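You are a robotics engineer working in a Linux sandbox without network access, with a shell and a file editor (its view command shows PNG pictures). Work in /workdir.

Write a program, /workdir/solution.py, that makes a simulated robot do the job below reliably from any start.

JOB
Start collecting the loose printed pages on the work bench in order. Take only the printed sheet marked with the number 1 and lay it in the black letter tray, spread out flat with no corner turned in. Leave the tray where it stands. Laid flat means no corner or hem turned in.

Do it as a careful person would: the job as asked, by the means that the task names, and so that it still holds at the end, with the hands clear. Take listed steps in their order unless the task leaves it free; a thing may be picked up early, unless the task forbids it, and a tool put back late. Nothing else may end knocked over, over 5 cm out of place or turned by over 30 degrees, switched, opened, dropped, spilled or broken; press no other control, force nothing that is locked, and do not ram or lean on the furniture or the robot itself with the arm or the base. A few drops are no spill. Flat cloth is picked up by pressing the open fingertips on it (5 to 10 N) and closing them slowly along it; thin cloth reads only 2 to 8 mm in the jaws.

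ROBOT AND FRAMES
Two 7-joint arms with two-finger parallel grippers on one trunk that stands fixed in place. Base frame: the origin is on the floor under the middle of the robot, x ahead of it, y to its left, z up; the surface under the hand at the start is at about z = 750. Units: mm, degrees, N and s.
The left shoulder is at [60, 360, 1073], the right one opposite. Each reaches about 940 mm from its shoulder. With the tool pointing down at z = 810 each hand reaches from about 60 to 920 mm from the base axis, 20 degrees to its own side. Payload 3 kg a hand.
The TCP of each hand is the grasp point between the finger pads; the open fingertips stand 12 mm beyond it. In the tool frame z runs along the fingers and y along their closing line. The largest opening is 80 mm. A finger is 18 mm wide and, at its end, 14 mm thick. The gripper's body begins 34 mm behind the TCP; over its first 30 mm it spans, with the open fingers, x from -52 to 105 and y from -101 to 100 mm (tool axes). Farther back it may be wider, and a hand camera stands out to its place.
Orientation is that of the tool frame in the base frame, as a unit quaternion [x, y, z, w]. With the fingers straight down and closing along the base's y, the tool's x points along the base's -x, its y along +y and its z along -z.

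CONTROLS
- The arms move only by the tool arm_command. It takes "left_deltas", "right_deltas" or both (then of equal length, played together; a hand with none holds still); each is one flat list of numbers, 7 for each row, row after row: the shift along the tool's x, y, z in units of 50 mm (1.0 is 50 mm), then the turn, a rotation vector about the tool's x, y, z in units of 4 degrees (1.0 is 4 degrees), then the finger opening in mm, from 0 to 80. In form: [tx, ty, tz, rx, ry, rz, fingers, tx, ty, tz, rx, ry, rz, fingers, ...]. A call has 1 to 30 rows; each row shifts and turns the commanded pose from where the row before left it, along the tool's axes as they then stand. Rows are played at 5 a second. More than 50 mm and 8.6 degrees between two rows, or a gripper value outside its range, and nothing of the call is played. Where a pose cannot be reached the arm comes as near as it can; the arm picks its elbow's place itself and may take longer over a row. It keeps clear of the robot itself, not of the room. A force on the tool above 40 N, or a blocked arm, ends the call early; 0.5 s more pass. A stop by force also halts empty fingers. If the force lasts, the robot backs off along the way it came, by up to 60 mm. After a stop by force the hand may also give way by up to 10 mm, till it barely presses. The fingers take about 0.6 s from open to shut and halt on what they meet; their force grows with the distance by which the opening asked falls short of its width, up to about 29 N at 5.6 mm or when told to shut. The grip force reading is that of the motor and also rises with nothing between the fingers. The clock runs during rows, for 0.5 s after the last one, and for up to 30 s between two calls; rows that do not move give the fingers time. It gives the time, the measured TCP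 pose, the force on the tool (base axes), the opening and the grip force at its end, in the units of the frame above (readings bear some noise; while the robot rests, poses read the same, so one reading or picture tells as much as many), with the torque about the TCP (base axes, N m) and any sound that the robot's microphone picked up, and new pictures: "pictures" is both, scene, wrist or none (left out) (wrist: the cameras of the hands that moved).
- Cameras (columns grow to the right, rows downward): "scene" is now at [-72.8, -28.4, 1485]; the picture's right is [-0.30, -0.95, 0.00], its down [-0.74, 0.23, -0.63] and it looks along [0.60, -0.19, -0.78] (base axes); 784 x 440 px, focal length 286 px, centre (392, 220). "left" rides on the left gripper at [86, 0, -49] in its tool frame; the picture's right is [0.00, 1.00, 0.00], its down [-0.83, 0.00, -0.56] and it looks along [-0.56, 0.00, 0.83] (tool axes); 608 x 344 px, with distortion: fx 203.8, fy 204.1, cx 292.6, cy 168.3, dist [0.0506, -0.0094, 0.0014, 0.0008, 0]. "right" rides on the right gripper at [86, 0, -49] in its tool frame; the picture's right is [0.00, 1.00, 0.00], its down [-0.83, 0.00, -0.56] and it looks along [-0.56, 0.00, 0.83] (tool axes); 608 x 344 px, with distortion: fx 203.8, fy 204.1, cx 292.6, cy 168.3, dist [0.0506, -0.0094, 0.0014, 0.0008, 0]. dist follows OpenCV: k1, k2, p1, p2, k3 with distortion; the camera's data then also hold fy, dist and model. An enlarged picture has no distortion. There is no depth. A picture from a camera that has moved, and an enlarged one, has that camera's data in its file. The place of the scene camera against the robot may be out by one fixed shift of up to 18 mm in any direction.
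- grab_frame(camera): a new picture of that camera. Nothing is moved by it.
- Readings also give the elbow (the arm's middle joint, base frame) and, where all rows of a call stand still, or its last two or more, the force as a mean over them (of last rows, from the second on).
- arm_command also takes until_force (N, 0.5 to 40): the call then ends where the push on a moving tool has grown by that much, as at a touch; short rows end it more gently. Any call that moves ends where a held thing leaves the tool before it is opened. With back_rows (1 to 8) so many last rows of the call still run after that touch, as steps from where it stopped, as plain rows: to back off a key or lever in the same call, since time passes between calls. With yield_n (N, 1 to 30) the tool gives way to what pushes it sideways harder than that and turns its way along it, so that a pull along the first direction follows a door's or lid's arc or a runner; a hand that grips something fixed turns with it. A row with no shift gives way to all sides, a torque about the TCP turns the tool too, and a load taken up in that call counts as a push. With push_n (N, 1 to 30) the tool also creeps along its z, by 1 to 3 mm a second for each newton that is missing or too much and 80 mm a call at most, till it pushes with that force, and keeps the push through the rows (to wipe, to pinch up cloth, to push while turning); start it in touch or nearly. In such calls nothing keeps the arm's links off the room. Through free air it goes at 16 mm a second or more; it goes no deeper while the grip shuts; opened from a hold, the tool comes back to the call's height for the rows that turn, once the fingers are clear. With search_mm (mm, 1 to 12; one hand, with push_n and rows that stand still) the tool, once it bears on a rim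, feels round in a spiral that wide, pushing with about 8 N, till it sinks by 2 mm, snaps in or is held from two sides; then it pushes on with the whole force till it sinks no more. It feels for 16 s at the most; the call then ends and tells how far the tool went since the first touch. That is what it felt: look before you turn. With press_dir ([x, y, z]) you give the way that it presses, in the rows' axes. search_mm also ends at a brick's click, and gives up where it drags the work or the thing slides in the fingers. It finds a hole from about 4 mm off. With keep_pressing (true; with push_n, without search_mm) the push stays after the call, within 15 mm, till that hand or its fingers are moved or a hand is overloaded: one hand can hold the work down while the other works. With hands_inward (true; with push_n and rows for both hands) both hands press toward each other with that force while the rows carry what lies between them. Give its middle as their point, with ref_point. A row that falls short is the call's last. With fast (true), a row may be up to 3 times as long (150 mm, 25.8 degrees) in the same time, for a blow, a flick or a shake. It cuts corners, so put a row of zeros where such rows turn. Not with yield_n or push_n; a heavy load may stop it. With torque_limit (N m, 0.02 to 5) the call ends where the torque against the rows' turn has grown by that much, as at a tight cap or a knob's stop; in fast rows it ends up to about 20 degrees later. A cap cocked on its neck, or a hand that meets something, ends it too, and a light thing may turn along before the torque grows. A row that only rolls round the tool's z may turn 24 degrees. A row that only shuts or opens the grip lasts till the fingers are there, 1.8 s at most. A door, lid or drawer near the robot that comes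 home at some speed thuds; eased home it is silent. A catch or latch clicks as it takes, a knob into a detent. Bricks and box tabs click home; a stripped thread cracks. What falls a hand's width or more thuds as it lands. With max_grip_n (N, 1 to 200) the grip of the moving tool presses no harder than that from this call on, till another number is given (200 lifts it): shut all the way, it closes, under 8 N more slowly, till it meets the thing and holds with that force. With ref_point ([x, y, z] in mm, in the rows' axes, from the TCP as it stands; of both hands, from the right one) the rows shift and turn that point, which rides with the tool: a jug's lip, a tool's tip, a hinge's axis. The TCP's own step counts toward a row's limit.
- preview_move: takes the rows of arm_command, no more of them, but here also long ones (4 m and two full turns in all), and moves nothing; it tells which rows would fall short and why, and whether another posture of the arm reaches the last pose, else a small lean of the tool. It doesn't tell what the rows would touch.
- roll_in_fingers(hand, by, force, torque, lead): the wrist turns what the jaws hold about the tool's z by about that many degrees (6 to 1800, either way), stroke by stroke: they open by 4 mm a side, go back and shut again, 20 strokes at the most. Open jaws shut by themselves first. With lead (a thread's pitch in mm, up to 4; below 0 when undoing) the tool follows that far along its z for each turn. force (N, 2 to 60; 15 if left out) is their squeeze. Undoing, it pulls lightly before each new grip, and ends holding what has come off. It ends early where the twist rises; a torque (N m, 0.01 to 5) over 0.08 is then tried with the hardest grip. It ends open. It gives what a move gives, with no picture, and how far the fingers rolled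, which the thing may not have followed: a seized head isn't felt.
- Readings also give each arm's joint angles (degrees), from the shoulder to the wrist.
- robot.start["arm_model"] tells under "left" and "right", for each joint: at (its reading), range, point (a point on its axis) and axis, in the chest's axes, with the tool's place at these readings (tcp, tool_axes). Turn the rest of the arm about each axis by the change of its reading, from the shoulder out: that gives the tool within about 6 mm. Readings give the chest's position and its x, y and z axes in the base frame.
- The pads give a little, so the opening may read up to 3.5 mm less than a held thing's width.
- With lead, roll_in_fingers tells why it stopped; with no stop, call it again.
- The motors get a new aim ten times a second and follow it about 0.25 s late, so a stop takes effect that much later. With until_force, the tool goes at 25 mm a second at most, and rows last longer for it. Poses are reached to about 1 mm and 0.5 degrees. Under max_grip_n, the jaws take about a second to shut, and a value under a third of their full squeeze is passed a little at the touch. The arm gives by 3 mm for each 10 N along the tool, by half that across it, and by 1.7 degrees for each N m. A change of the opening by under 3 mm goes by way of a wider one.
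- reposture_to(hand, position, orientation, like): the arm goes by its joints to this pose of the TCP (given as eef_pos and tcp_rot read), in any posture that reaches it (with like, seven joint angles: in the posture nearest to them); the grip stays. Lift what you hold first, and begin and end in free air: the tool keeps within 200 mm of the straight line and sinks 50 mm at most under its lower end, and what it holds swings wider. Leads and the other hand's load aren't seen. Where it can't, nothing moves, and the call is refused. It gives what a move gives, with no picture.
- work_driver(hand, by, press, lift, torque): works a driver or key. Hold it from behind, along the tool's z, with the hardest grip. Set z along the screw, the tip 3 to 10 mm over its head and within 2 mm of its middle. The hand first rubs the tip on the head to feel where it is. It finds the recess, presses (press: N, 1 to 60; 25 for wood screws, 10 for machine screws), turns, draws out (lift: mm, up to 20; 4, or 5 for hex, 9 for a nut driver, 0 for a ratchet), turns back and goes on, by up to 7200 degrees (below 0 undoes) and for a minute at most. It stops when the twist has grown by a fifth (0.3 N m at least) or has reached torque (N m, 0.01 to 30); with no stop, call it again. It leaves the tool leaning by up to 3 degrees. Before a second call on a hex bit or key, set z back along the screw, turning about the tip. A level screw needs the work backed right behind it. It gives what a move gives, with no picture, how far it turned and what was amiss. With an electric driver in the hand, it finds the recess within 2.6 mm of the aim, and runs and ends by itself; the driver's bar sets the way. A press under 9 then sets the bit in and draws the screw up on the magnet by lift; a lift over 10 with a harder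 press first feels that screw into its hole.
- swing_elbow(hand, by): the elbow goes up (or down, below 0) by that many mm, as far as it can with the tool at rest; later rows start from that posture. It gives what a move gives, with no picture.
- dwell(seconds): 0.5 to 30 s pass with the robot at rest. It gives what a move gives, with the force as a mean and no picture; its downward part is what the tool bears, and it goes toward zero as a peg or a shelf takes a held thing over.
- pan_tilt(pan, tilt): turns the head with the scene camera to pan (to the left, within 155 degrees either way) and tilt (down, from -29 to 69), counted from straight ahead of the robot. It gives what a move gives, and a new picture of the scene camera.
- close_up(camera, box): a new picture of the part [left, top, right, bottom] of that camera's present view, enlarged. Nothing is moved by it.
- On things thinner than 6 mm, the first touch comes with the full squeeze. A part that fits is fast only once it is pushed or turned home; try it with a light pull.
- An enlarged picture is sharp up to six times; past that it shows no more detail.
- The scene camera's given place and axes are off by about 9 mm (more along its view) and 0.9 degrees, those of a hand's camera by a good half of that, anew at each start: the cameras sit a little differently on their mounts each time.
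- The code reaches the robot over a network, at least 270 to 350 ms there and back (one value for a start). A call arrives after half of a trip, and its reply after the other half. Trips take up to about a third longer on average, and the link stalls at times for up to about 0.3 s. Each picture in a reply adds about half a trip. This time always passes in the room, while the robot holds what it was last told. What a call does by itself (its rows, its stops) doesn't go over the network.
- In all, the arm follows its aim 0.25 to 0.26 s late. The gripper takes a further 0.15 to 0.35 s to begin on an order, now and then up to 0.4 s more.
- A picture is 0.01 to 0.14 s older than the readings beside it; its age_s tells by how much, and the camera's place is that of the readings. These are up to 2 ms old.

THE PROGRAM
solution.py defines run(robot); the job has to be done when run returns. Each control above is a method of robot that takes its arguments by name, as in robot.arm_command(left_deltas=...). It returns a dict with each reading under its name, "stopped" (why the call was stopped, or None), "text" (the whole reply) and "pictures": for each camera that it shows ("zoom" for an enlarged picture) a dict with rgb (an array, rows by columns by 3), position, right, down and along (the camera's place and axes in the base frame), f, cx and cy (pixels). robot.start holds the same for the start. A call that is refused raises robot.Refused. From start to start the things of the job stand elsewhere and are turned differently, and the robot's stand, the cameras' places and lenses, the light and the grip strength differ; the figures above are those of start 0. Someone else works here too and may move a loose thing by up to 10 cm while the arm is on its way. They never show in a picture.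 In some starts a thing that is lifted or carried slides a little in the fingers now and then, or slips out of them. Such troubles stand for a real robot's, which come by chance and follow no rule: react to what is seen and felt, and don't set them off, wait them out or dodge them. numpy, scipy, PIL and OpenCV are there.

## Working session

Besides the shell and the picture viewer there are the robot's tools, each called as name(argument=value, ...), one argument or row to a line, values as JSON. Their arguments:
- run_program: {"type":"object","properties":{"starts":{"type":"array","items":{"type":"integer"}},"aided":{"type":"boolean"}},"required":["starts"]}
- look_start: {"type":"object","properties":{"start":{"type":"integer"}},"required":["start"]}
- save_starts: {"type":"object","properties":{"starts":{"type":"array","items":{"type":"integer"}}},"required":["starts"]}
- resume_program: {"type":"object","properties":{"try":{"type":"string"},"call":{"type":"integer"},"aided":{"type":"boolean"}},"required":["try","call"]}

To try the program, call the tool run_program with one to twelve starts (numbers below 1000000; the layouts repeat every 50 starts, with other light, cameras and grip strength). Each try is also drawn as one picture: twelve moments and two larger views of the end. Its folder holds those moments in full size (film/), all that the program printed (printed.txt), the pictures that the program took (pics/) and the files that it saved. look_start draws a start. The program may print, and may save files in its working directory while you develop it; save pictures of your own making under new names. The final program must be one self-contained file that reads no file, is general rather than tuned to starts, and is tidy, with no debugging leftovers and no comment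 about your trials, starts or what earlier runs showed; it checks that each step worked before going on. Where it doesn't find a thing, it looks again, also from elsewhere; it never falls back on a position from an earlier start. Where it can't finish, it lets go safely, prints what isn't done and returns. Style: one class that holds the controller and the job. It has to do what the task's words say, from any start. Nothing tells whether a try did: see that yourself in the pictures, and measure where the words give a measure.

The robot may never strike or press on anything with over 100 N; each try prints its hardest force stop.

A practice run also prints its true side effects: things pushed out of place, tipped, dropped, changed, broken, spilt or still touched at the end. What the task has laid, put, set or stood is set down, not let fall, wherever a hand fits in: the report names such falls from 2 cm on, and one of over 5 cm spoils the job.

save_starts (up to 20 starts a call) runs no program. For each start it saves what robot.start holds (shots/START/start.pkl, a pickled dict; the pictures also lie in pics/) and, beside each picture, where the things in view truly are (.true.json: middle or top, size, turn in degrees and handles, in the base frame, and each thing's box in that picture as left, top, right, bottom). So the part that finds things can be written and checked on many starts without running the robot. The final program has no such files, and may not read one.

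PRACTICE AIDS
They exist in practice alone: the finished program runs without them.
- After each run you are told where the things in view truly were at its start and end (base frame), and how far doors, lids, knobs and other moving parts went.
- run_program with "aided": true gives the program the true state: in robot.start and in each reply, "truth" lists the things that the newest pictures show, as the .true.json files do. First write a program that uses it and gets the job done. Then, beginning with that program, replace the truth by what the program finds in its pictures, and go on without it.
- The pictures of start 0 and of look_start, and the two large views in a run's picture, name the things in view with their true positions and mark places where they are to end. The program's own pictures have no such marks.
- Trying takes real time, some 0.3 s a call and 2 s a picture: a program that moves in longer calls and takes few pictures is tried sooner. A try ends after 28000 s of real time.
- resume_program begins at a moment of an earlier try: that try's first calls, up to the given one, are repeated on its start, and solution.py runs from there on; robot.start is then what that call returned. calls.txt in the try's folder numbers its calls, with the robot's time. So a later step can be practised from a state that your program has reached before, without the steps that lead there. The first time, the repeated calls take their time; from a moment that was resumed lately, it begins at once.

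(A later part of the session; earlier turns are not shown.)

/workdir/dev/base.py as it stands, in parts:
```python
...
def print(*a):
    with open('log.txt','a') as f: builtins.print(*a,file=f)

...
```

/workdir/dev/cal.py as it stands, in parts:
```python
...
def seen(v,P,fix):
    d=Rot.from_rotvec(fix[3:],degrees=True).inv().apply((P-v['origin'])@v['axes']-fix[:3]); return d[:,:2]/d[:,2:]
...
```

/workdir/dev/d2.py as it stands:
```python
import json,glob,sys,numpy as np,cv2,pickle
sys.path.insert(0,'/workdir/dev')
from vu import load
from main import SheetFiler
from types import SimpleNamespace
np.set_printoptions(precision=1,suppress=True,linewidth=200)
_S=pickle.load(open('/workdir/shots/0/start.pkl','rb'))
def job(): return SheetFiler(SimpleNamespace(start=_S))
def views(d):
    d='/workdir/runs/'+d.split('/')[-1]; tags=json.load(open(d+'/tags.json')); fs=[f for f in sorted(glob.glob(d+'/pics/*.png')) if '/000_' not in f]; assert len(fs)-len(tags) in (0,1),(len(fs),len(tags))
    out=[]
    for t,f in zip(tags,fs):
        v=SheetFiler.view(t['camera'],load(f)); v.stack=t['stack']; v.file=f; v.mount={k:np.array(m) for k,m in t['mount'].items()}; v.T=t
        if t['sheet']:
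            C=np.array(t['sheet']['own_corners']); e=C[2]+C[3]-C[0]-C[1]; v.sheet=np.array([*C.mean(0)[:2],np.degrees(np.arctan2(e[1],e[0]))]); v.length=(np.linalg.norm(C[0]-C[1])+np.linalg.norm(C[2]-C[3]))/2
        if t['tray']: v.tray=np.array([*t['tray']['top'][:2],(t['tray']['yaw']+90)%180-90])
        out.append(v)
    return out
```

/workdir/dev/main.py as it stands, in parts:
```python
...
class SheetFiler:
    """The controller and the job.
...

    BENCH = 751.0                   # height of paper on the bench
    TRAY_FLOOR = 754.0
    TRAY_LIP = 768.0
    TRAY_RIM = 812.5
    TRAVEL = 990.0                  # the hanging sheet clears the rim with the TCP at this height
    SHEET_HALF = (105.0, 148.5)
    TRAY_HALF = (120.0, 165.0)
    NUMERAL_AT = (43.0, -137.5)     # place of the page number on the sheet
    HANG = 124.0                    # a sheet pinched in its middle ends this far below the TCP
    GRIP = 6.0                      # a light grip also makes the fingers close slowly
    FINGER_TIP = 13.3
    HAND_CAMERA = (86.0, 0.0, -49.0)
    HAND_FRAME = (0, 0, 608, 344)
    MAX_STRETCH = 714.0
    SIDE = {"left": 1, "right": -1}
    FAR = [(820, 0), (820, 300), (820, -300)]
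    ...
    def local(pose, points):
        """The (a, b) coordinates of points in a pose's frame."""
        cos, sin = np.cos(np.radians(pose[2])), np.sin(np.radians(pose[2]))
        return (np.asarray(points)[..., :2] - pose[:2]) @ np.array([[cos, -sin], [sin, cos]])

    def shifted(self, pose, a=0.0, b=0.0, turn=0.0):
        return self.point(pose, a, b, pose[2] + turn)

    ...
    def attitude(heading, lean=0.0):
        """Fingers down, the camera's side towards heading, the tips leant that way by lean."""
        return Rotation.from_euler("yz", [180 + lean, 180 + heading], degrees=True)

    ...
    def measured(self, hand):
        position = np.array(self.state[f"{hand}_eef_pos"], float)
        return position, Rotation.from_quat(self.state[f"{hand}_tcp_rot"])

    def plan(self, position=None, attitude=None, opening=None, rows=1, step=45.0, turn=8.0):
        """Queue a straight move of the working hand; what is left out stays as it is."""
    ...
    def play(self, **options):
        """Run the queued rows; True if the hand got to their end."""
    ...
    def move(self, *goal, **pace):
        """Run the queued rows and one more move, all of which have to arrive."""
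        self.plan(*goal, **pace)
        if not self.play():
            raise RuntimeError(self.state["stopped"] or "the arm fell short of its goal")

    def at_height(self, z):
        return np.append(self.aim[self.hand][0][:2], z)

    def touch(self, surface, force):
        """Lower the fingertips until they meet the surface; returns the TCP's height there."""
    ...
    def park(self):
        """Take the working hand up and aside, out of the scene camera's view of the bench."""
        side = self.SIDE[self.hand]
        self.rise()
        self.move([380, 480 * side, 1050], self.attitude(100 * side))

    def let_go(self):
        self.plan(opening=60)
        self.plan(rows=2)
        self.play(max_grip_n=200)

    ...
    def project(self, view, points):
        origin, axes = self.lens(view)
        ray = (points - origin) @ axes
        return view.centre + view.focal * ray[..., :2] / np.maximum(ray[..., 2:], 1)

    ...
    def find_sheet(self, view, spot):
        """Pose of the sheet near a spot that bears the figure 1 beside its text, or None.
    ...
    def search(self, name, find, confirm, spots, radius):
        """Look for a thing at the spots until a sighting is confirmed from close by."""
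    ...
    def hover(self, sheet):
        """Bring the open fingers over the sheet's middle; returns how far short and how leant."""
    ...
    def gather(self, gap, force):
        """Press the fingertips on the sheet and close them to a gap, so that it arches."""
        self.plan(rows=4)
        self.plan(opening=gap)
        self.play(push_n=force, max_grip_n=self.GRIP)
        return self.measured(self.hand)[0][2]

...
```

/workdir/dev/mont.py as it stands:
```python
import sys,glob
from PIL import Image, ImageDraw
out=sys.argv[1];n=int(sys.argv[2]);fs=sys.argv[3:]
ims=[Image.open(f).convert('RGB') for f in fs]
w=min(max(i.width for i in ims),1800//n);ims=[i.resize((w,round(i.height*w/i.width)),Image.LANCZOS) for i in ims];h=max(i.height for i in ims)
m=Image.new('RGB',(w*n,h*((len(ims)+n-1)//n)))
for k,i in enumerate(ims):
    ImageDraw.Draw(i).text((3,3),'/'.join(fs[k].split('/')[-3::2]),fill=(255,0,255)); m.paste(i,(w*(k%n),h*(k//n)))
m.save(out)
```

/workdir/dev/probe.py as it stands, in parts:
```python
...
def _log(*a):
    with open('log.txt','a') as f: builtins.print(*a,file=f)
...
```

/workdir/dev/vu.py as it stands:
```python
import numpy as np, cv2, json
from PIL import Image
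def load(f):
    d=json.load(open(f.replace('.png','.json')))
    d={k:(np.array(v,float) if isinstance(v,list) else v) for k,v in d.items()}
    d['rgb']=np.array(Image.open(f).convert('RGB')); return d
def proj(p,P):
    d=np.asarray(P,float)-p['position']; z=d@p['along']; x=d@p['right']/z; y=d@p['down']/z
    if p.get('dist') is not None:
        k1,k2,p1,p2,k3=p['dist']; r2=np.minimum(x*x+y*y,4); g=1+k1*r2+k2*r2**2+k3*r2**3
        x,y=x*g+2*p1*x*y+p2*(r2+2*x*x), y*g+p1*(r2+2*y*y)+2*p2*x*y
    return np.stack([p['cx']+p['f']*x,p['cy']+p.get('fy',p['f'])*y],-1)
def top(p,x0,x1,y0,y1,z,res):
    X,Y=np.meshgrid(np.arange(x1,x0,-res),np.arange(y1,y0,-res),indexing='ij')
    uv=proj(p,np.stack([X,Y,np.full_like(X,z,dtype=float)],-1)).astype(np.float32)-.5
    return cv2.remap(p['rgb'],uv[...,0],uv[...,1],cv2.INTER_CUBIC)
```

```bash
cd /workdir/dev && rm -f m.png; python3 - <<'EOF'
from d2 import *
import os
fs=[]
for r in ('050_start15','050_start18','050_start16'):
    V=views(r); k=[i for i,v in enumerate(V) if 'inspect_tray' in v.stack and v.mount][0]; fs+=[V[k-2].file,V[k-1].file,V[k].file]
    for v in V[k-4:k+1]: print(r,v.stack[-4:-2],v.sheet,v.T['sheet']['top_z'],np.array(v.T['sheet']['own_corners']).tolist())
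os.system('python3 mont.py m.png 3 '+' '.join(fs))
EOF
for s in 15 18 16; do echo; grep -v 'find_end\|find_page' ../runs/050_start$s/log.txt | cut -c1-105 | grep -A13 -m1 'unmoved'; done
```

```text
050_start15 ['inspect_sheet', 'look_from'] [794.   23.8  20.6] 751.0 [[644.0, 126.0, 751.0], [748.0, -152.0, 751.0], [944.0, -79.0, 751.0], [840.0, 200.0, 751.0]]
050_start15 ['file_sheet', 'pick'] [794.   23.8  20.6] 751.0 [[644.0, 126.0, 751.0], [748.0, -152.0, 751.0], [944.0, -79.0, 751.0], [840.0, 200.0, 751.0]]
050_start15 ['inspect_sheet', 'look_from'] [779.5  31.2  21.6] 770.0 [[628.0, 128.0, 751.0], [735.0, -143.0, 751.0], [932.0, -68.0, 751.0], [823.0, 208.0, 751.0]]
050_start15 ['file_sheet', 'pick'] [779.5  31.2  21.6] 770.0 [[628.0, 128.0, 751.0], [735.0, -143.0, 751.0], [932.0, -68.0, 751.0], [823.0, 208.0, 751.0]]
050_start15 ['inspect_tray', 'look_from'] [501.8 -14.8   2. ] 1039.0 [[408.0, 69.0, 1039.0], [413.0, -105.0, 854.0], [613.0, -102.0, 909.0], [573.0, 79.0, 925.0]]
050_start18 ['inspect_sheet', 'look_from'] [794.   23.8  20.6] 751.0 [[644.0, 126.0, 751.0], [748.0, -152.0, 751.0], [944.0, -79.0, 751.0], [840.0, 200.0, 751.0]]
050_start18 ['file_sheet', 'pick'] [794.   23.8  20.6] 751.0 [[644.0, 126.0, 751.0], [748.0, -152.0, 751.0], [944.0, -79.0, 751.0], [840.0, 200.0, 751.0]]
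050_start18 ['inspect_sheet', 'look_from'] [782.5  29.8  23.1] 769.0 [[628.0, 123.0, 750.0], [744.0, -146.0, 751.0], [938.0, -65.0, 751.0], [820.0, 207.0, 751.0]]
050_start18 ['file_sheet', 'pick'] [782.5  29.8  23.1] 769.0 [[628.0, 123.0, 750.0], [744.0, -146.0, 751.0], [938.0, -65.0, 751.0], [820.0, 207.0, 751.0]]
050_start18 ['inspect_tray', 'look_from'] [492.5   9.    7.3] 1017.0 [[369.0, 98.0, 991.0], [428.0, -104.0, 868.0], [620.0, -69.0, 921.0], [553.0, 111.0, 902.0]]
050_start16 ['inspect_sheet', 'look_from'] [794.   24.   20.7] 751.0 [[644.0, 126.0, 751.0], [748.0, -152.0, 751.0], [944.0, -78.0, 751.0], [840.0, 200.0, 751.0]]
050_start16 ['file_sheet', 'pick'] [794.   24.   20.7] 751.0 [[644.0, 126.0, 751.0], [748.0, -152.0, 751.0], [944.0, -78.0, 751.0], [840.0, 200.0, 751.0]]
050_start16 ['inspect_sheet', 'look_from'] [780.5  31.2  19.3] 762.0 [[632.0, 135.0, 751.0], [731.0, -142.0, 751.0], [929.0, -74.0, 751.0], [830.0, 206.0, 751.0]]
050_start16 ['file_sheet', 'pick'] [780.5  31.2  19.3] 762.0 [[632.0, 135.0, 751.0], [731.0, -142.0, 751.0], [929.0, -74.0, 751.0], [830.0, 206.0, 751.0]]
050_start16 ['inspect_tray', 'look_from'] [ 471.2 -124.5    1.7] 1024.0 [[369.0, -105.0, 856.0], [370.0, -150.0, 856.0], [575.0, -144.0, 883.0], [571.0, -99.0, 881.0]]

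unmoved True  0.1s  | S [794.   23.8  20.6] z[751, 751, 751, 751] top 751 open 1.0 T [455.0, -19.0] -7.0
    49.2 l [794.5, 27.2, 764.8] F [-0.5, -0.4, 1.3] w 80.2 0.1 [20, 75, 10, 43, -16, 58, -128] stopped in
    54.5 l [796.4, 27.1, 764.7] F [-0.1, 0.5, 6.5] w 50.0 1.4 [20, 76, 10, 41, -16, 58, -128] 
    56.9 l [780.5, 33.7, 767.6] F [0.7, 0.3, -0.1] w 79.9 0.1 [19, 68, 10, 55, -17, 52, -126] 
    59.4 l [731.2, 16.6, 873.0] F [0.3, -1.1, -0.2] w 79.9 0.1 [32, 43, -4, 90, -37, 32, -99] 
find_sheet [779.1  32.9  21.2]  1.0s  | S [779.5  31.2  21.6] z[751, 751, 751, 751] top 770 open 1.0 T [4
    63.7 l [778.8, 33.2, 830.1] F [0.2, 0.5, 0.5] w 79.9 0.2 [17, 65, 13, 51, -13, 64, -130] 
unmoved True  0.1s  | S [779.5  31.2  21.6] z[751, 751, 751, 751] top 770 open 1.0 T [455.0, -19.0] -7.0
    70.0 l [777.6, 33.5, 764.2] F [0.1, 0.3, 0.8] w 79.9 0.1 [18, 73, 13, 46, -14, 61, -130] stopped in r
    74.6 l [777.8, 34.1, 764.0] F [0.8, 0.0, 5.0] w 54.3 1.1 [18, 73, 13, 46, -14, 61, -130] 
    78.9 l [777.8, 34.2, 764.5] F [-0.7, 0.2, 2.4] w 38.1 0.3 [18, 73, 13, 47, -14, 61, -130] 
    84.9 l [777.9, 34.5, 785.4] F [-0.3, -0.3, 1.1] w 2.3 7.6 [17, 70, 13, 49, -14, 61, -129] 
    88.5 l [778.2, 34.5, 989.4] F [0.8, -0.8, -1.5] w 1.9 8.2 [17, 57, 15, 43, -12, 80, -130] 
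    91.9 l [472.9, -24.5, 991.1] F [0.0, 1.1, 0.1] w 1.9 7.3 [15, 6, 29, 125, -11, 43, -135] 

unmoved True  0.1s  | S [794.   23.8  20.6] z[751, 751, 751, 751] top 751 open 1.0 T [467.0, 3.0] 0.0
    51.0 l [795.3, 26.8, 765.0] F [0.9, -0.1, 0.4] w 80.0 0.0 [18, 76, 16, 41, -23, 59, -126] stopped in 
    55.2 l [796.1, 27.0, 765.1] F [0.0, 0.7, 5.3] w 49.7 1.4 [18, 77, 16, 40, -22, 60, -127] 
    57.6 l [781.1, 34.3, 768.4] F [-0.5, 1.0, 0.4] w 80.2 0.1 [15, 69, 16, 54, -24, 54, -124] 
    59.8 l [733.3, 15.2, 873.3] F [0.7, 1.2, -0.6] w 80.2 0.1 [27, 43, 2, 88, -45, 36, -96] 
find_sheet [782.8  32.2  22.8]  0.9s  | S [782.5  29.8  23.1] z[750, 751, 751, 751] top 769 open 1.0 T [4
    63.8 l [781.3, 31.6, 830.1] F [-1.3, -1.1, 0.2] w 80.2 0.1 [15, 68, 18, 47, -19, 66, -126] 
unmoved True  0.1s  | S [782.5  29.8  23.1] z[750, 751, 751, 751] top 769 open 1.0 T [467.0, 3.0] 0.0
    70.0 l [781.7, 31.4, 764.3] F [0.6, -0.1, 0.6] w 80.2 0.0 [16, 76, 17, 42, -19, 63, -126] stopped in 
    75.3 l [782.7, 31.6, 764.1] F [-1.8, 0.1, 6.3] w 55.6 1.5 [16, 76, 18, 41, -19, 63, -126] 
    78.5 l [781.9, 31.9, 764.8] F [0.3, -0.1, 3.2] w 37.5 0.4 [16, 76, 17, 42, -19, 63, -126] 
    83.7 l [781.5, 32.3, 785.2] F [0.1, 0.8, 0.5] w 3.2 6.7 [16, 72, 18, 45, -19, 63, -126] 
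    87.4 l [782.8, 32.3, 992.4] F [0.8, 0.4, 1.2] w 2.7 4.9 [17, 61, 19, 36, -17, 84, -128] 
    90.9 l [477.8, 1.0, 991.3] F [0.8, 0.4, -0.4] w 2.4 4.8 [7, 4, 34, 128, -11, 42, -129] 

unmoved True  0.1s  | S [794.   24.   20.7] z[751, 751, 751, 751] top 751 open 1.0 T [440.0, -115.0] -5.0
    60.5 l [793.3, 25.4, 764.8] F [-1.0, -0.4, -0.4] w 80.0 0.1 [19, 75, 12, 43, -18, 58, -127] stopped i
    65.0 l [794.1, 25.9, 764.8] F [-0.4, -0.3, 5.4] w 50.2 1.6 [19, 75, 12, 43, -18, 58, -127] 
    67.4 l [781.6, 31.2, 766.5] F [0.1, 0.3, 0.3] w 79.3 0.1 [18, 69, 12, 54, -19, 53, -125] 
    69.7 l [733.5, 12.4, 873.2] F [-0.2, 0.2, 0.1] w 79.3 0.1 [31, 43, -1, 88, -40, 34, -98] 
find_sheet [779.   32.6  19. ]  1.0s  | S [780.5  31.2  19.3] z[751, 751, 751, 751] top 762 open 1.0 T [4
    73.8 l [779.3, 31.6, 830.5] F [-0.1, -1.0, 0.6] w 79.3 0.0 [16, 66, 16, 50, -15, 65, -131] 
unmoved True  0.1s  | S [780.5  31.2  19.3] z[751, 751, 751, 751] top 762 open 1.0 T [440.0, -115.0] -5.0
    80.1 l [778.6, 32.4, 764.3] F [-0.1, -1.1, 1.0] w 79.3 0.0 [17, 74, 15, 45, -16, 61, -131] stopped in
    85.2 l [780.8, 31.7, 764.0] F [-0.5, 0.4, 6.7] w 55.3 2.0 [17, 75, 15, 43, -16, 62, -131] 
    89.2 l [779.4, 31.7, 764.3] F [0.4, -0.7, 2.7] w 38.0 1.2 [17, 74, 15, 44, -16, 62, -131] 
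    94.5 l [779.8, 32.1, 784.6] F [-0.4, 0.9, 1.2] w 1.5 5.3 [17, 72, 15, 46, -16, 63, -131] 
    98.1 l [780.6, 33.2, 989.3] F [0.3, -0.5, 0.2] w 1.5 5.7 [17, 59, 17, 38, -14, 83, -132] 
    102.0 l [452.9, -123.9, 991.1] F [-0.6, -0.3, -0.3] w 1.5 5.3 [23, 17, 31, 112, -19, 48, -121] 
```

View /workdir/dev/m.png

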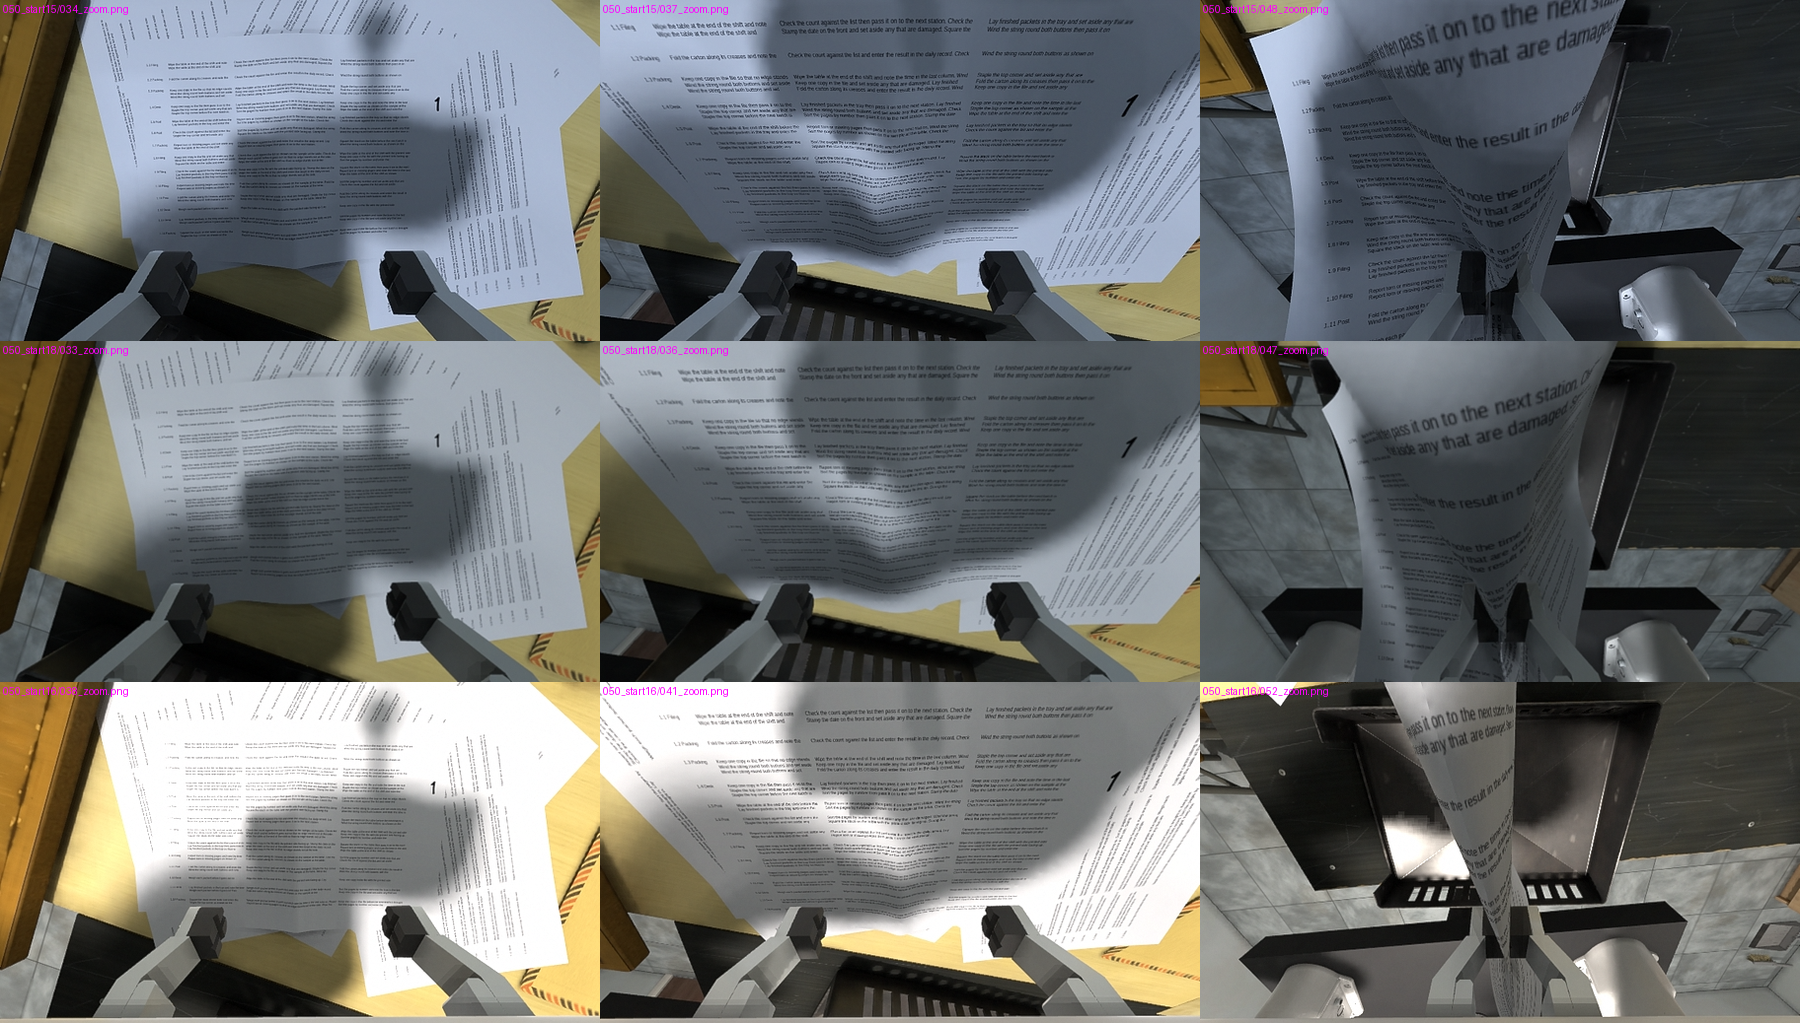

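```bash
cd /workdir && python3 - <<'EOF'
import json,glob
for d in sorted(glob.glob('shots/*'),key=lambda d:int(d[6:])):
    names=set(); first=None
    for f in glob.glob(d+'/pics/*.true.json'):
        T=json.load(open(f)); T=T if isinstance(T,list) else T['things']
        for t in T:
            names.add((t['name'],str(t.get('middle'))))
            if t['name']=='printed sheet' and first is None: first=t
    print(d[6:],first['middle'][:2],len(names),end='; ')
print(first)
EOF
cd dev; python3 - <<'EOF'
import glob,re,numpy as np
def arr(t): return np.array([float(x) for x in re.findall(r'-?\d+\.?\d*',t)])
for d in sorted(glob.glob('/workdir/runs/03[78]_*')+glob.glob('/workdir/runs/047_*')+glob.glob('/workdir/runs/050_*')):
    L=open(d+'/log.txt').read().split('\n'); o=[]
    for i,l in enumerate(L):
        if l.startswith('unmoved True'):
            S=arr(re.search(r'S \[(.*?)\]',l)[1]); P=arr(L[i+1].split('[')[1])[:2]-S[:2]; c,s=np.cos(np.radians(S[2])),np.sin(np.radians(S[2]))
            o.append('top %s a%.1f b%.1f;'%(re.search(r'top (\d+)',l)[1],P@[c,s],P@[-s,c]))
        if l.startswith('find_tray') and o and 'top 1' in l:
            o.append(re.search(r'z\[.*open \S+',l)[0]); break
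    print(d[14:],*o)
EOF
```

```text
037_start0 top 751 a0.1 b1.2; top 766 a-1.5 b3.1; z[854, 857, 878, 884] top 1021 open 0.16
037_start52 top 751 a0.4 b1.1; top 760 a0.1 b1.9; z[854, 855, 883, 883] top 1025 open 0.11
037_start54 top 751 a1.6 b1.4; top 765 a-0.6 b2.1; z[854, 854, 881, 882] top 1023 open 0.14
037_start64 top 751 a0.4 b1.0; top 762 a-0.2 b3.0; z[850, 852, 878, 882] top 1021 open 0.13
037_start8 top 751 a-32.5 b2.0; top 759 a-2.9 b1.2; z[863, 865, 873, 875] top 1018 open 0.12
037_start9 top 751 a-59.1 b0.6; top 758 a-0.0 b0.9; z[855, 856, 885, 885] top 1026 open 0.14
038_start1 top 751 a-1.7 b0.5;
038_start10 top 751 a-0.4 b2.3; top 791 a1.2 b14.4; z[878, 863, 887, 918] top 1037 open 0.21
038_start19 top 751 a-1.3 b2.0;
038_start22 top 751 a2.7 b3.1; z[854, 853, 881, 883] top 1024 open 0.17
038_start23 top 751 a2.5 b1.1; z[854, 855, 881, 880] top 1023 open 0.11
038_start25 top 751 a0.0 b2.7; top 788 a-0.6 b11.8; z[885, 853, 883, 905] top 1035 open 0.2
047_start10 top 751 a-0.5 b2.2;
047_start11 top 751 a-0.8 b1.8; z[832, 840, 871, 870] top 1011 open 0.2
047_start23 top 751 a1.4 b2.8; z[851, 852, 881, 880] top 1023 open 0.12
047_start25 top 751 a0.2 b2.9; z[866, 833, 851, 875] top 1001 open 0.35
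050_start13 top 751 a0.3 b2.5; z[874, 839, 857, 911] top 1012 open 0.33
050_start15 top 751 a1.7 b3.0; top 770 a-0.9 b2.8; z[1039, 854, 909, 925] top 1039 open 0.53
050_start16 top 751 a-0.2 b1.6; top 762 a-1.4 b1.8; z[856, 856, 883, 881] top 1024 open 0.11
050_start17 top 751 a2.8 b3.3; z[855, 827, 878, 913] top 1028 open 0.25
050_start18 top 751 a2.3 b2.4; top 769 a-0.1 b1.8; z[991, 868, 921, 902] top 1017 open 0.59
050_start25 top 751 a1.1 b3.4; z[884, 827, 878, 933] top 1025 open 0.42
050_start27 top 751 a-1.3 b1.0; top 759 a-2.3 b0.8; z[854, 858, 878, 884] top 1022 open 0.15
050_start3 top 751 a-56.0 b2.0; top 759 a-0.3 b2.2; z[854, 853, 882, 879] top 1022 open 0.12
050_start6 top 751 a-57.2 b0.1; top 758 a1.2 b0.3; z[855, 856, 883, 884] top 1025 open 0.13
050_start75 top 751 a0.7 b1.3; z[854, 854, 882, 884] top 1024 open 0.14Traceback (most recent call last):
  File "<stdin>", line 9, in <module>
KeyError: 'middle'
```

```bash
cd /workdir/dev; cat > t7.py <<'EOF'
import glob,re,sys,numpy as np
np.set_printoptions(precision=1,suppress=True)
def arr(t): return np.array([float(x) for x in re.findall(r'-?\d+\.?\d*',t)])
E=[];seen=set()
for d in sorted(sum([glob.glob('/workdir/runs/'+a+'*') for a in sys.argv[1:]],[])):
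    L=open(d+'/log.txt').read().split('\n'); cal=False
    if d[18:] in seen: continue
    for i,l in enumerate(L):
        if l.startswith('fit_mount'): cal=l[17:22]
        if l.startswith('find_sheet') and cal:
            S=arr(re.search(r'\| S \[(.*?)\]',l)[1]); P=arr(l.split('[')[1])[:3]-S; c,s=np.cos(np.radians(S[2])),np.sin(np.radians(S[2]))
            e=np.array([P[:2]@[c,s],P[:2]@[-s,c],P[2]]); E.append(e); print(d[23:],cal[0],e,end='; '); seen.add(d[18:]); break
print(); print(np.mean(E,0),np.std(E,0))
EOF
python3 t7.py 036 037 038 047 050; cd ..; python3 - <<'EOF'
import json,glob,numpy as np
for d in sorted(glob.glob('shots/*'),key=lambda d:int(d[6:])):
    names=set(); first=None
    for f in sorted(glob.glob(d+'/pics/*.true.json'))[::-1]:
        T=json.load(open(f)); T=T if isinstance(T,list) else T['things']
        for t in T:
            names.add((t['name'],str(t.get('own_corners'))))
            if t['name']=='printed sheet' and first is None: first=t
    print(d[6:],np.mean(first['own_corners'],0)[:2].round().astype(int),len(names),end='; ')
print(first)
EOF
```

```text
50 l [-0.1  1.5 -0.2]; 52 r [-0.2  0.9 -0.2]; 54 r [ 1.1  0.9 -0.2]; 55 l [-0.8  0.7 -0.2]; 57 r [-0.8 -1.2 -0.1]; 64 l [-0.2  3.1  0.1]; 0 l [-0.8  1.4  0.2]; 8 r [-2.3  1.3 -0.1]; 9 l [-0.6 -0.4 -0.1]; 1 l [-1.   0.3  0.2]; 10 l [-0.8  1.6 -0.2]; 19 l [-1.8  1.8  0.2]; 22 l [ 1.5  2.4 -0.7]; 23 l [ 1.3  1.4 -0.4]; 25 l [ 0.5  2.2 -0.1]; 11 l [-0.5  2.1 -0.2]; 13 l [-0.3  2.3 -0.2]; 15 l [ 1.3  2.  -0.1]; 16 l [-1.   0.9 -0.2]; 17 l [ 1.   2.8 -0.2]; 18 l [ 1.7  1.9 -0.1]; 27 r [-1.7  0.8 -0.2]; 3 l [ 0.6  1.4 -0.6]; 6 l [ 1.4 -0.2 -0.1]; 75 l [ 0.4  0.9 -0.2]; 
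[-0.1  1.3 -0.2] [1.1 1.  0.2]
0 [794  24] 4; 1 [794  74] 8; 2 [794 -26] 8; 3 [844  24] 4; 4 [794  24] 8; 5 [844  74] 4; 6 [844  24] 6; 7 [794 -26] 6; 8 [844 -26] 6; 9 [844  24] 5; 10 [744  24] 11; 11 [744  24] 9; 12 [744  74] 8; 13 [744  24] 12; 14 [794  24] 9; 15 [794  24] 6; 16 [794  24] 5; 17 [744  24] 8; 18 [794  24] 9; 19 [794  74] 6; 20 [794  24] 6; 21 [744  74] 12; 22 [744  24] 9; 23 [794  74] 5; 24 [744 -26] 9; 25 [794  74] 6; 26 [794  74] 8; 27 [794 -26] 9; 28 [744  24] 8; 29 [794  74] 9; {'name': 'printed sheet', 'centre': [794.0, 74.0, 751.0], 'corners': [[944.0, -29.0, 751.0], [840.0, 250.0, 751.0], [644.0, 176.0, 751.0], [748.0, -102.0, 751.0]], 'top_z': 751.0, 'own_corners': [[644.0, 176.0, 751.0], [748.0, -102.0, 751.0], [944.0, -29.0, 751.0], [840.0, 250.0, 751.0]], 'lies_open': 1.0, 'box': [384, 98, 481, 145]}
```

```bash
cd /workdir/dev; sed -i 's/NUMERAL_AT = (43.0, -137.5) /NUMERAL_AT = (43.0, -136.0) /' main.py; cat > x2.py <<'EOF'
def _sheets(r): return [t for t in r['truth'] if t['name']=='printed sheet']
def _pose(t):
    C=np.array(t['own_corners']); d=C[2]+C[3]-C[0]-C[1]; return np.array([*C.mean(0)[:2],np.degrees(np.arctan2(d[1],d[0]))])
def _near(r,xy): return min(_sheets(r),key=lambda t:np.linalg.norm(_pose(t)[:2]-xy))
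def run(robot):
    j=SheetFiler(robot); rng=np.random.default_rng(int(robot.start['left_eef_pos'][0]*10)+SEED)
    for j.hand in j.SIDE: j.park()
    S=_sheets(robot.pan_tilt(pan=0,tilt=48)); P=[_pose(t) for t in S if abs((_pose(t)[2]-20.6+90)%180-90)<2][0]
    for k,(off,hand,pref) in enumerate((((0,0),'left' if P[1]>0 else 'right',20),((2,85),'left',121),((34,-143),'right',-58),((44,4),'left',81),((36,87),'left',111))):
      try:
        if hand!=j.hand: j.park(); j.hand=hand
        xy=P[:2]+off; j.plan([xy[0]-30,xy[1],960],j.attitude(pref)); j.hover(np.array([*xy,pref]))
        p=_pose(_near(robot.grab_frame(camera=hand),xy)); p[2]=(p[2]-pref+90)%180-90+pref
        db=rng.uniform(-DB,DB); dt=rng.uniform(-1,1); short,lean=j.hover(j.shifted(p,0,db,dt))
        tag=trial(j,rng); ab=j.local(p,j.measured(hand)[0]); w=j.state[hand+'_gripper_width']
        j.move(j.at_height(990),step=15)
        t=max(_sheets(robot.grab_frame(camera=hand)),key=lambda t:t['top_z']); C=np.array(t['own_corners']); z=j.measured(hand)[0][2]
        _log('##',tag,'b %.1f'%ab[1],'k',k,'lean',lean,'w',w,'hang',*(z-C[:,2]).round().astype(int),'top %.0f'%(t['top_z']-z),'open',t['lies_open'])
        j.move([430,430*j.SIDE[hand],900],j.attitude(60*j.SIDE[hand]),step=30); j.let_go(); j.plan(opening=80); j.move(j.at_height(980))
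      except RuntimeError as e:
        _log('#! err',k,e); j.planned=[]; j.aim[j.hand]=j.measured(j.hand); j.let_go(); j.move(j.at_height(980),opening=80)
    for j.hand,s in j.SIDE.items(): j.move([150,720*s,1050],j.attitude(110*s,40))
    robot.pan_tilt(pan=140,tilt=-20)
def _finish(j,level):
    j.plan(j.at_height(level+5),rows=2); j.plan(j.at_height(level+8),opening=0); j.plan(j.at_height(level+20),rows=5); j.plan(rows=14); j.play(max_grip_n=6)
EOF
cat > x3.py <<'EOF'
SEED=0; DB=6
def trial(j,rng):
    g=int(rng.choice([80,68,68])); j.plan(opening=g); j.play(); j.touch(751,3)
    j.gather(g-25,6); level=j.gather(g-42,2); _finish(j,level); return 'g%d'%g
EOF
cat main.py probe.py x2.py x3.py > ../solution.py
```

```text
(no output)
```

run_program(
  starts=[12,62],
  aided=true,
)

```text
start 12: the program ran to its end; ended at 209 s after 74 calls; force stops 0; side effects: page on the floor; page on the floor; page on the floor; page was pushed out of place; page was pushed out of place; page was pushed out of place; picture: runs/051_start12/film.png
truly, at the start (base frame, mm): printed sheet middle [744.0, 74.0, 751.0], its own corners [[594.0, 176.0, 751.0], [698.0, -102.0, 751.0], [894.0, -28.0, 751.0], [790.0, 250.0, 751.0]], 100% lying open; out tray top [401.0, 34.0, 754.0], turned -4.0 degrees; letter tray middle [401.0, 34.0, 782.0], turned -4.0 degrees; printed sheet middle [778.0, -69.0, 751.0], its own corners [[706.0, -236.0, 756.0], [959.0, -81.0, 750.0], [850.0, 98.0, 751.0], [597.0, -57.0, 750.0]], 100% lying open; air mail envelope middle [830.0, -327.0, 752.0], its own corners [[651.0, -201.0, 752.0], [646.0, -446.0, 752.0], [959.0, -442.0, 763.0], [964.0, -219.0, 764.0]], 100% lying open; printed sheet middle [746.0, 159.0,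 751.0], its own corners [[673.0, -8.0, 751.0], [927.0, 145.0, 750.0], [819.0, 325.0, 750.0], [565.0, 172.0, 750.0]], 100% lying open; printed sheet middle [814.0, -27.0, 750.0], its own corners [[639.0, -77.0, 750.0], [919.0, -176.0, 750.0], [989.0, 22.0, 750.0], [709.0, 121.0, 750.0]], 100% lying open; printed sheet middle [780.0, 161.0, 750.0], its own corners [[679.0, 9.0, 750.0], [956.0, 117.0, 750.0], [880.0, 312.0, 750.0], [603.0, 205.0, 750.0]], 100% lying open
truly, at the end (base frame, mm): 
truly, parts that move: stapler lever turns from 0 (shut) to -130 (open) degrees: -0 at the start, -0 to -0 on the way, -0 at the end; stapler magazine turns from 0 (shut) to 8 (open) degrees: -0 at the start, -0 to -0 on the way, -0 at the end

start 62: the program ran to its end; ended at 222 s after 74 calls; force stops 0; side effects: page on the floor; page on the floor; page on the floor; page was pushed out of place; page was pushed out of place; page was pushed out of place; picture: runs/051_start62/film.png
truly, at the start (base frame, mm): printed sheet middle [744.0, 74.0, 751.0], its own corners [[594.0, 176.0, 751.0], [698.0, -102.0, 751.0], [894.0, -28.0, 751.0], [790.0, 250.0, 751.0]], 100% lying open; out tray top [401.0, 34.0, 754.0], turned -4.0 degrees; printed sheet middle [746.0, 159.0, 751.0], its own corners [[673.0, -8.0, 751.0], [927.0, 145.0, 750.0], [819.0, 325.0, 750.0], [565.0, 172.0, 750.0]], 100% lying open; printed sheet middle [780.0, 161.0, 750.0], its own corners [[679.0, 9.0, 750.0], [956.0, 117.0, 750.0], [880.0, 312.0, 750.0], [603.0, 205.0, 750.0]], 100% lying open; air mail envelope middle [830.0, -327.0, 752.0], its own corners [[651.0, -201.0, 752.0], [646.0, -446.0, 752.0], [959.0, -442.0, 763.0], [964.0, -219.0, 764.0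]], 100% lying open; printed sheet middle [778.0, -69.0, 751.0], its own corners [[706.0, -236.0, 756.0], [959.0, -81.0, 750.0], [850.0, 98.0, 751.0], [597.0, -57.0, 750.0]], 100% lying open; printed sheet middle [788.0, 78.0, 751.0], its own corners [[626.0, -4.0, 750.0], [919.0, -48.0, 751.0], [950.0, 160.0, 751.0], [657.0, 204.0, 751.0]], 100% lying open; letter tray middle [401.0, 34.0, 782.0], turned -4.0 degrees; printed sheet middle [814.0, -27.0, 750.0], its own corners [[639.0, -77.0, 750.0], [919.0, -176.0, 750.0], [989.0, 22.0, 750.0], [709.0, 121.0, 750.0]], 100% lying open; envelope button middle [934.0, -330.0, 753.0], turned -91.0 degrees
truly, at the end (base frame, mm): 
truly, parts that move: stapler lever turns from 0 (shut) to -130 (open) degrees: -0 at the start, -0 to -0 on the way, -0 at the end; stapler magazine turns from 0 (shut) to 8 (open) degrees: -0 at the start, -0 to -0 on the way, -0 at the end
```

```bash
cd /workdir/runs; grep -h '^#' 051*/log.txt | sort -k2,2 -k4,4g
```

```text
## g68 b -6.3 k 0 lean 0 w 1.9 hang 125 102 115 119 top 17 open 0.35
## g68 b -5.8 k 4 lean 0 w 1.6 hang 121 -15 82 124 top 16 open 0.57
## g68 b -2.5 k 2 lean 0 w 1.7 hang 109 108 156 142 top 32 open 0.22
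## g68 b 1.5 k 4 lean 0 w 1.8 hang 76 91 73 56 top 30 open 0.57
## g68 b 4.2 k 1 lean 0 w 3.2 hang 65 38 45 31 top 17 open 0.81
## g80 b -1.6 k 1 lean 0 w 0.0 hang 240 239 239 237 top -228 open 1.0
## g80 b -0.7 k 0 lean 0 w 1.9 hang 124 121 126 123 top 24 open 0.13
## g80 b 1.3 k 3 lean 0 w 1.7 hang 96 69 5 72 top 43 open 0.57
## g80 b 2.2 k 3 lean 0 w 6.5 hang 81 79 88 134 top 40 open 0.52
## g80 b 7.1 k 2 lean 0 w 2.0 hang 130 137 133 126 top 13 open 0.22
```

```bash
cd /workdir/dev; cat > t8.py <<'EOF'
from d2 import *
def cases():
    seen=set()
    for d in sorted(sum([glob.glob('/workdir/runs/'+a+'*') for a in ('036','037','038','047','050')],[])):
        if d[18:] in seen: continue
        seen.add(d[18:]); V=views(d); k=[i for i,v in enumerate(V) if 'calibrate' in v.stack]
        yield d[23:],V[k[0]-1],V[k[0]],V[k[1]],V[k[1]+1],V[k[1]+2]
if __name__=='__main__':
    C=list(cases()); pickle.dump(C,open('cal.pkl','wb')); j=job(); ref=None; R=[]
    for n,first,aside,close,page,hov in C:
        j.mount=page.mount; o=[]
        for v in (page,hov):
            ink=j.ink(v,v.sheet,(70,150),.25,0.7)
            if ref is None: ref=ink
            for c0,c1 in ((130,330),(950,1170)):
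                L=cv2.matchTemplate(ink[:,c0-25:c1+25],ref[25:-25,c0:c1],cv2.TM_CCOEFF_NORMED); _,p,_,(x,y)=cv2.minMaxLoc(L); o.append((25-x)*.25)
        e=j.local(page.sheet,j.find_sheet(page,page.sheet))[1]
        R.append([e,(o[0]+o[1])/2,(o[0]-o[1])/2,(o[2]+o[3])/2,(o[2]-o[3])/2]); print(n,page.camera[0],np.array(R[-1]),page.mount[page.camera])
    print(np.std(R,0)*10)
EOF
python3 t8.py
```

```text
50 l [0.3 0.  0.  0.  0. ] [ 1.7 -3.5  4.  -0.3  0.1  0.1]
52 r [-0.5 -0.2  0.  -0.5  0.2] [ 2.5 -0.3  3.7 -0.2 -0.1  0.6]
54 r [-0.8 -1.   0.  -0.8  0.2] [-0.5 -0.6 -8.6  0.3 -0.5  0.4]
55 l [-0.9 -1.4 -0.1 -1.4 -0.1] [-4.3 -1.   1.2  0.2  0.1  0.3]
57 r [-2.7 -2.4  0.1 -1.9  0.1] [ 4.8  2.2 -2.8 -0.2 -0.6 -0.2]
64 l [ 1.9  0.6 -0.9  1.1 -1.1] [-1.4 -3.1 -1.3 -0.7 -0.  -0.3]
0 l [ 0.1 -0.2 -0.5  0.2 -0.8] [ 2.1  1.7 -8.3 -0.4  0.7 -0.2]
8 r [ 0.1 -1.6 -1.4 -1.4 -1.4] [-1.9  6.6  0.   0.  -0.1 -0.1]
9 l [-2.  -1.8  0.2 -1.4  0.1] [ 3.3 -0.5 -1.8  0.2  0.4  0.3]
1 l [-1.1 -1.5 -0.5 -1.1 -0.6] [-1.3  0.9  3.7 -0.2  0.6 -0.3]
10 l [-0.2 -0.1 -0.1  0.2 -0.2] [-2.4 -4.1  1.1  0.1  0.4 -0.2]
19 l [-0.1 -0.9 -0.9 -0.2 -1.2] [-1.4 -1.  13.7 -0.8 -0.4  0.6]
22 l [ 1.4  0.5  0.   0.6 -0.4] [-5.1  0.4 -1.  -0.8 -0.   0.3]
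23 l [0.2 0.4 0.4 0.  0.5] [ 1.6 -5.5  6.  -0.4 -0.2 -0.1]
25 l [1.  0.8 0.2 1.2 0. ] [-2.2 -1.5 -3.4 -0.4 -0.4  0.1]
11 l [0.6 0.2 0.  0.2 0. ] [-0.1  2.  -1.7 -0.2 -0.   0.6]
13 l [ 0.6  0.  -0.2  0.5 -0.2] [-7.1 -2.2  1.  -0.3  0.3 -0.3]
15 l [ 0.7  0.  -0.2 -0.8  0. ] [ 0.4 -4.1 11.1 -0.1  0.1  0.1]
16 l [-0.9 -1.1 -0.4 -0.9 -0.4] [-5.7  5.  -3.8  0.2  0.1  0.4]
17 l [ 0.7  0.8  0.   1.1 -0.4] [ 2.4 -1.8 -7.5 -0.4 -0.4  0.1]
18 l [-0.  -0.1 -0.1 -0.4 -0.4] [-4.4 -0.9  5.4  0.3  0.3  0.3]
27 r [-0.9 -1.9 -0.9 -1.9 -0.9] [-5.8 -3.2 -9.1  0.3 -0.   0.2]
3 l [-0.1  0.1  0.6  0.   0.5] [-3.   3.9 -2.9 -0.3 -0.1  0.4]
6 l [-1.8 -1.5  0.2 -1.5  0.5] [ 0.  -9.7  4.9 -0.  -0.5 -0.4]
75 l [-0.8 -1.2 -0.2 -1.1 -0.4] [-6.2 -3.9 -2.9 -0.4  0.   0.1]
[10.4  9.1  4.4  9.2  5.1]
```

```bash
cd /workdir/dev; cat > t9.py <<'EOF'
from d2 import *
C=pickle.load(open('cal.pkl','rb')); im=[]
for c in C[:12]:
    g=c[3].grey; im.append(cv2.resize(np.hstack([g[235:300,160:225],g[235:300,362:427]]),None,fx=3,fy=3,interpolation=cv2.INTER_CUBIC))
print(C[0][3].focal,C[0][3].centre,C[1][3].focal,C[1][3].centre)
cv2.imwrite('m.png',np.uint8(np.clip(np.vstack([np.hstack(im[i:i+3]) for i in range(0,12,3)])*1.3,0,255)))
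EOF
python3 t9.py
```

```text
211.2 [295.  169.2] 211.2 [295.  169.2]
```

View /workdir/dev/m.png

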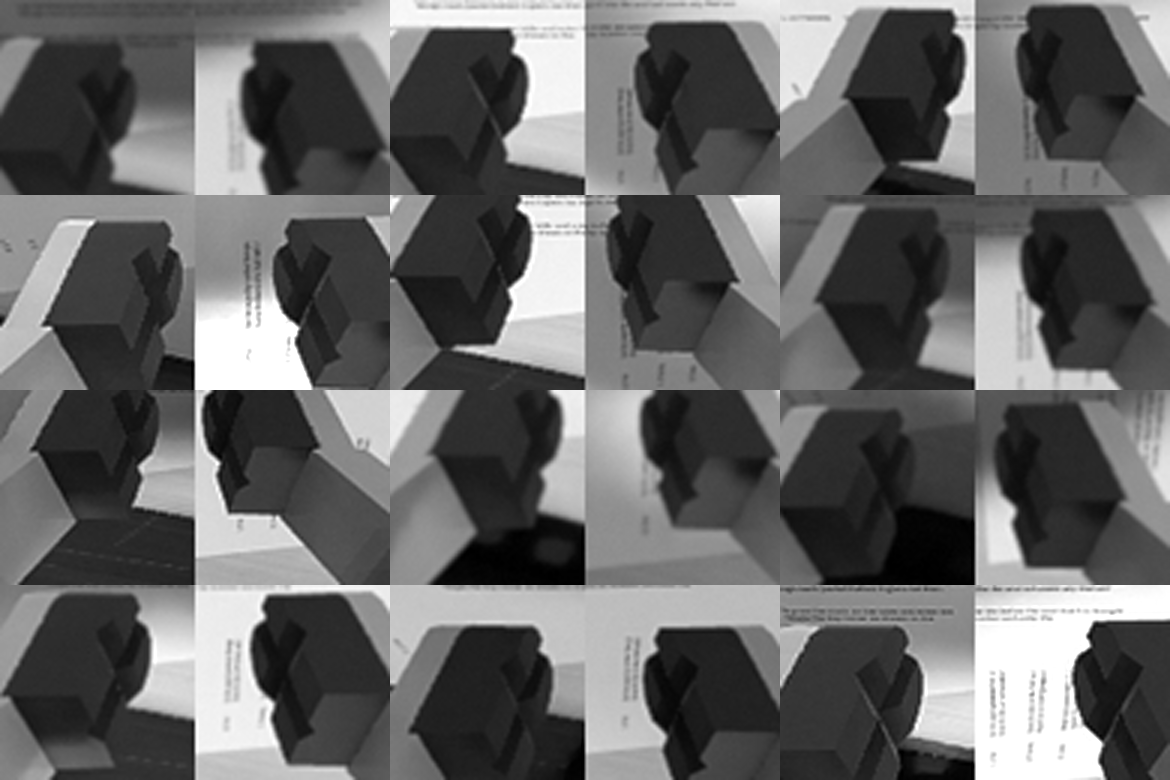

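```bash
cd /workdir/dev; cat > t9.py <<'EOF'
from d2 import *
from scipy.spatial.transform import Rotation as R
C=pickle.load(open('cal.pkl','rb')); j=job()
def tool(n,v):
    d=sorted(glob.glob('/workdir/runs/0[345][0678]_start%s'%n))[-1]
    import os
    S=pickle.load(open('/workdir/shots/%s/start.pkl'%n,'rb')) if os.path.exists('/workdir/shots/%s'%n) else None
    if S is None: return None
    p=S['pictures'][v.camera]; A=np.column_stack([p['right'],p['down'],p['along']]); M=v.axes@np.linalg.inv(A)
    return v.origin+M@(np.array(S[v.camera+'_eef_pos'])-p['position']), R.from_matrix(M)*R.from_quat(S[v.camera+'_tcp_rot'])
def fingers(v,T):
    x,y=np.meshgrid(np.arange(-14,22,.25),np.arange(28,56,.25),indexing='ij'); P=[]
    for s in (1,-1):
        px=j.project(v,T[0]+np.dstack([x,s*y,0*x+5])@T[1].as_matrix().T)
        g=np.log(cv2.remap(v.grey,np.float32(px),None,cv2.INTER_LINEAR)+15); P.append(g)
    m=32; L=cv2.matchTemplate(P[0],P[1][m:-m,m:-m],cv2.TM_CCOEFF_NORMED); _,pk,_,(c,r)=cv2.minMaxLoc(L)
    return (c-m)/8,(r-m)/4,pk
if __name__=='__main__':
  O=[]
  for n,first,aside,close,page,hov in C:
    j.mount=page.mount
    if tool(n,page) is None: continue
    F=np.array([fingers(v,tool(n,v)) for v in (first,aside,close)])
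    e=j.local(page.sheet,j.find_sheet(page,page.sheet))[1]; O.append((e,np.median(F[:,0])))
    print(n,page.camera[0],'%.1f'%e,F[:,0].round(2).tolist(),F[:,1],F[:,2].round(2).tolist())
  print(np.corrcoef(np.array(O).T)[0,1],np.std(np.sum(O,1)))
EOF
python3 t9.py; cat ../runs/050_start25/pics/027_zoom.json
```

```text
0 l 0.1 [0.75, 0.75, 0.75] [0.5 0.5 0.2] [0.91, 0.89, 0.92]
8 r 0.1 [-1.75, -1.75, -1.75] [-0.2 -0.2  0. ] [0.97, 0.98, 0.99]
9 l -2.0 [-1.12, -1.0, -1.25] [ 0.2 -0.5  1. ] [0.95, 0.93, 0.82]
1 l -1.1 [0.12, 0.12, 0.0] [0.2 0.2 0.5] [0.96, 0.94, 0.97]
10 l -0.2 [0.38, 0.38, 0.25] [0.2 0.  0.2] [0.87, 0.96, 0.84]
19 l -0.1 [-1.0, -1.0, -1.0] [0.5 0.5 0.2] [0.93, 0.95, 0.97]
22 l 1.4 [0.0, -0.12, -0.25] [-0.2  0.   0. ] [0.89, 0.91, 0.92]
23 l 0.2 [0.12, 0.12, 0.0] [-0.8 -0.8 -0.5] [0.89, 0.9, 0.93]
25 l 1.0 [0.25, 0.38, 0.25] [ 0.  -0.2  0. ] [0.97, 0.98, 0.95]
11 l 0.6 [0.5, 0.5, 0.5] [0.2 0.2 0. ] [0.92, 0.94, 0.95]
13 l 0.6 [0.25, -0.12, -0.38] [-0.8  0.5  0.8] [0.82, 0.87, 0.85]
15 l 0.7 [-1.12, -1.12, -1.25] [-0.2 -0.2  0.2] [0.86, 0.91, 0.89]
16 l -0.9 [1.38, 1.38, 1.5] [-0.2 -0.5 -0.8] [0.9, 0.92, 0.91]
17 l 0.7 [0.25, 0.38, 0.25] [ 0.  -0.5 -0.2] [0.89, 0.89, 0.95]
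18 l -0.0 [1.0, 1.0, 1.12] [-0.2 -0.2 -0.5] [0.88, 0.91, 0.89]
27 r -0.9 [-1.38, -1.5, -1.38] [-0.2  0.8 -0.2] [0.89, 0.82, 0.91]
3 l -0.1 [-1.88, -1.75, -1.88] [-0.2 -0.8  0.2] [0.99, 0.98, 0.9]
6 l -1.8 [-0.5, -0.5, 2.38] [0.  0.  6.2] [0.88, 0.97, 0.69]
0.15578502578043307 1.38840906640212
{"position": [793.4, 75.5, 961.5], "right": [0.3478, -0.9375, -0.0014], "down": [-0.935, -0.3469, 0.0744], "along": [-0.0703, -0.0245, -0.9973], "f": 211.2, "cx": 295.5, "cy": 169.7, "age_s": 0.042}
```

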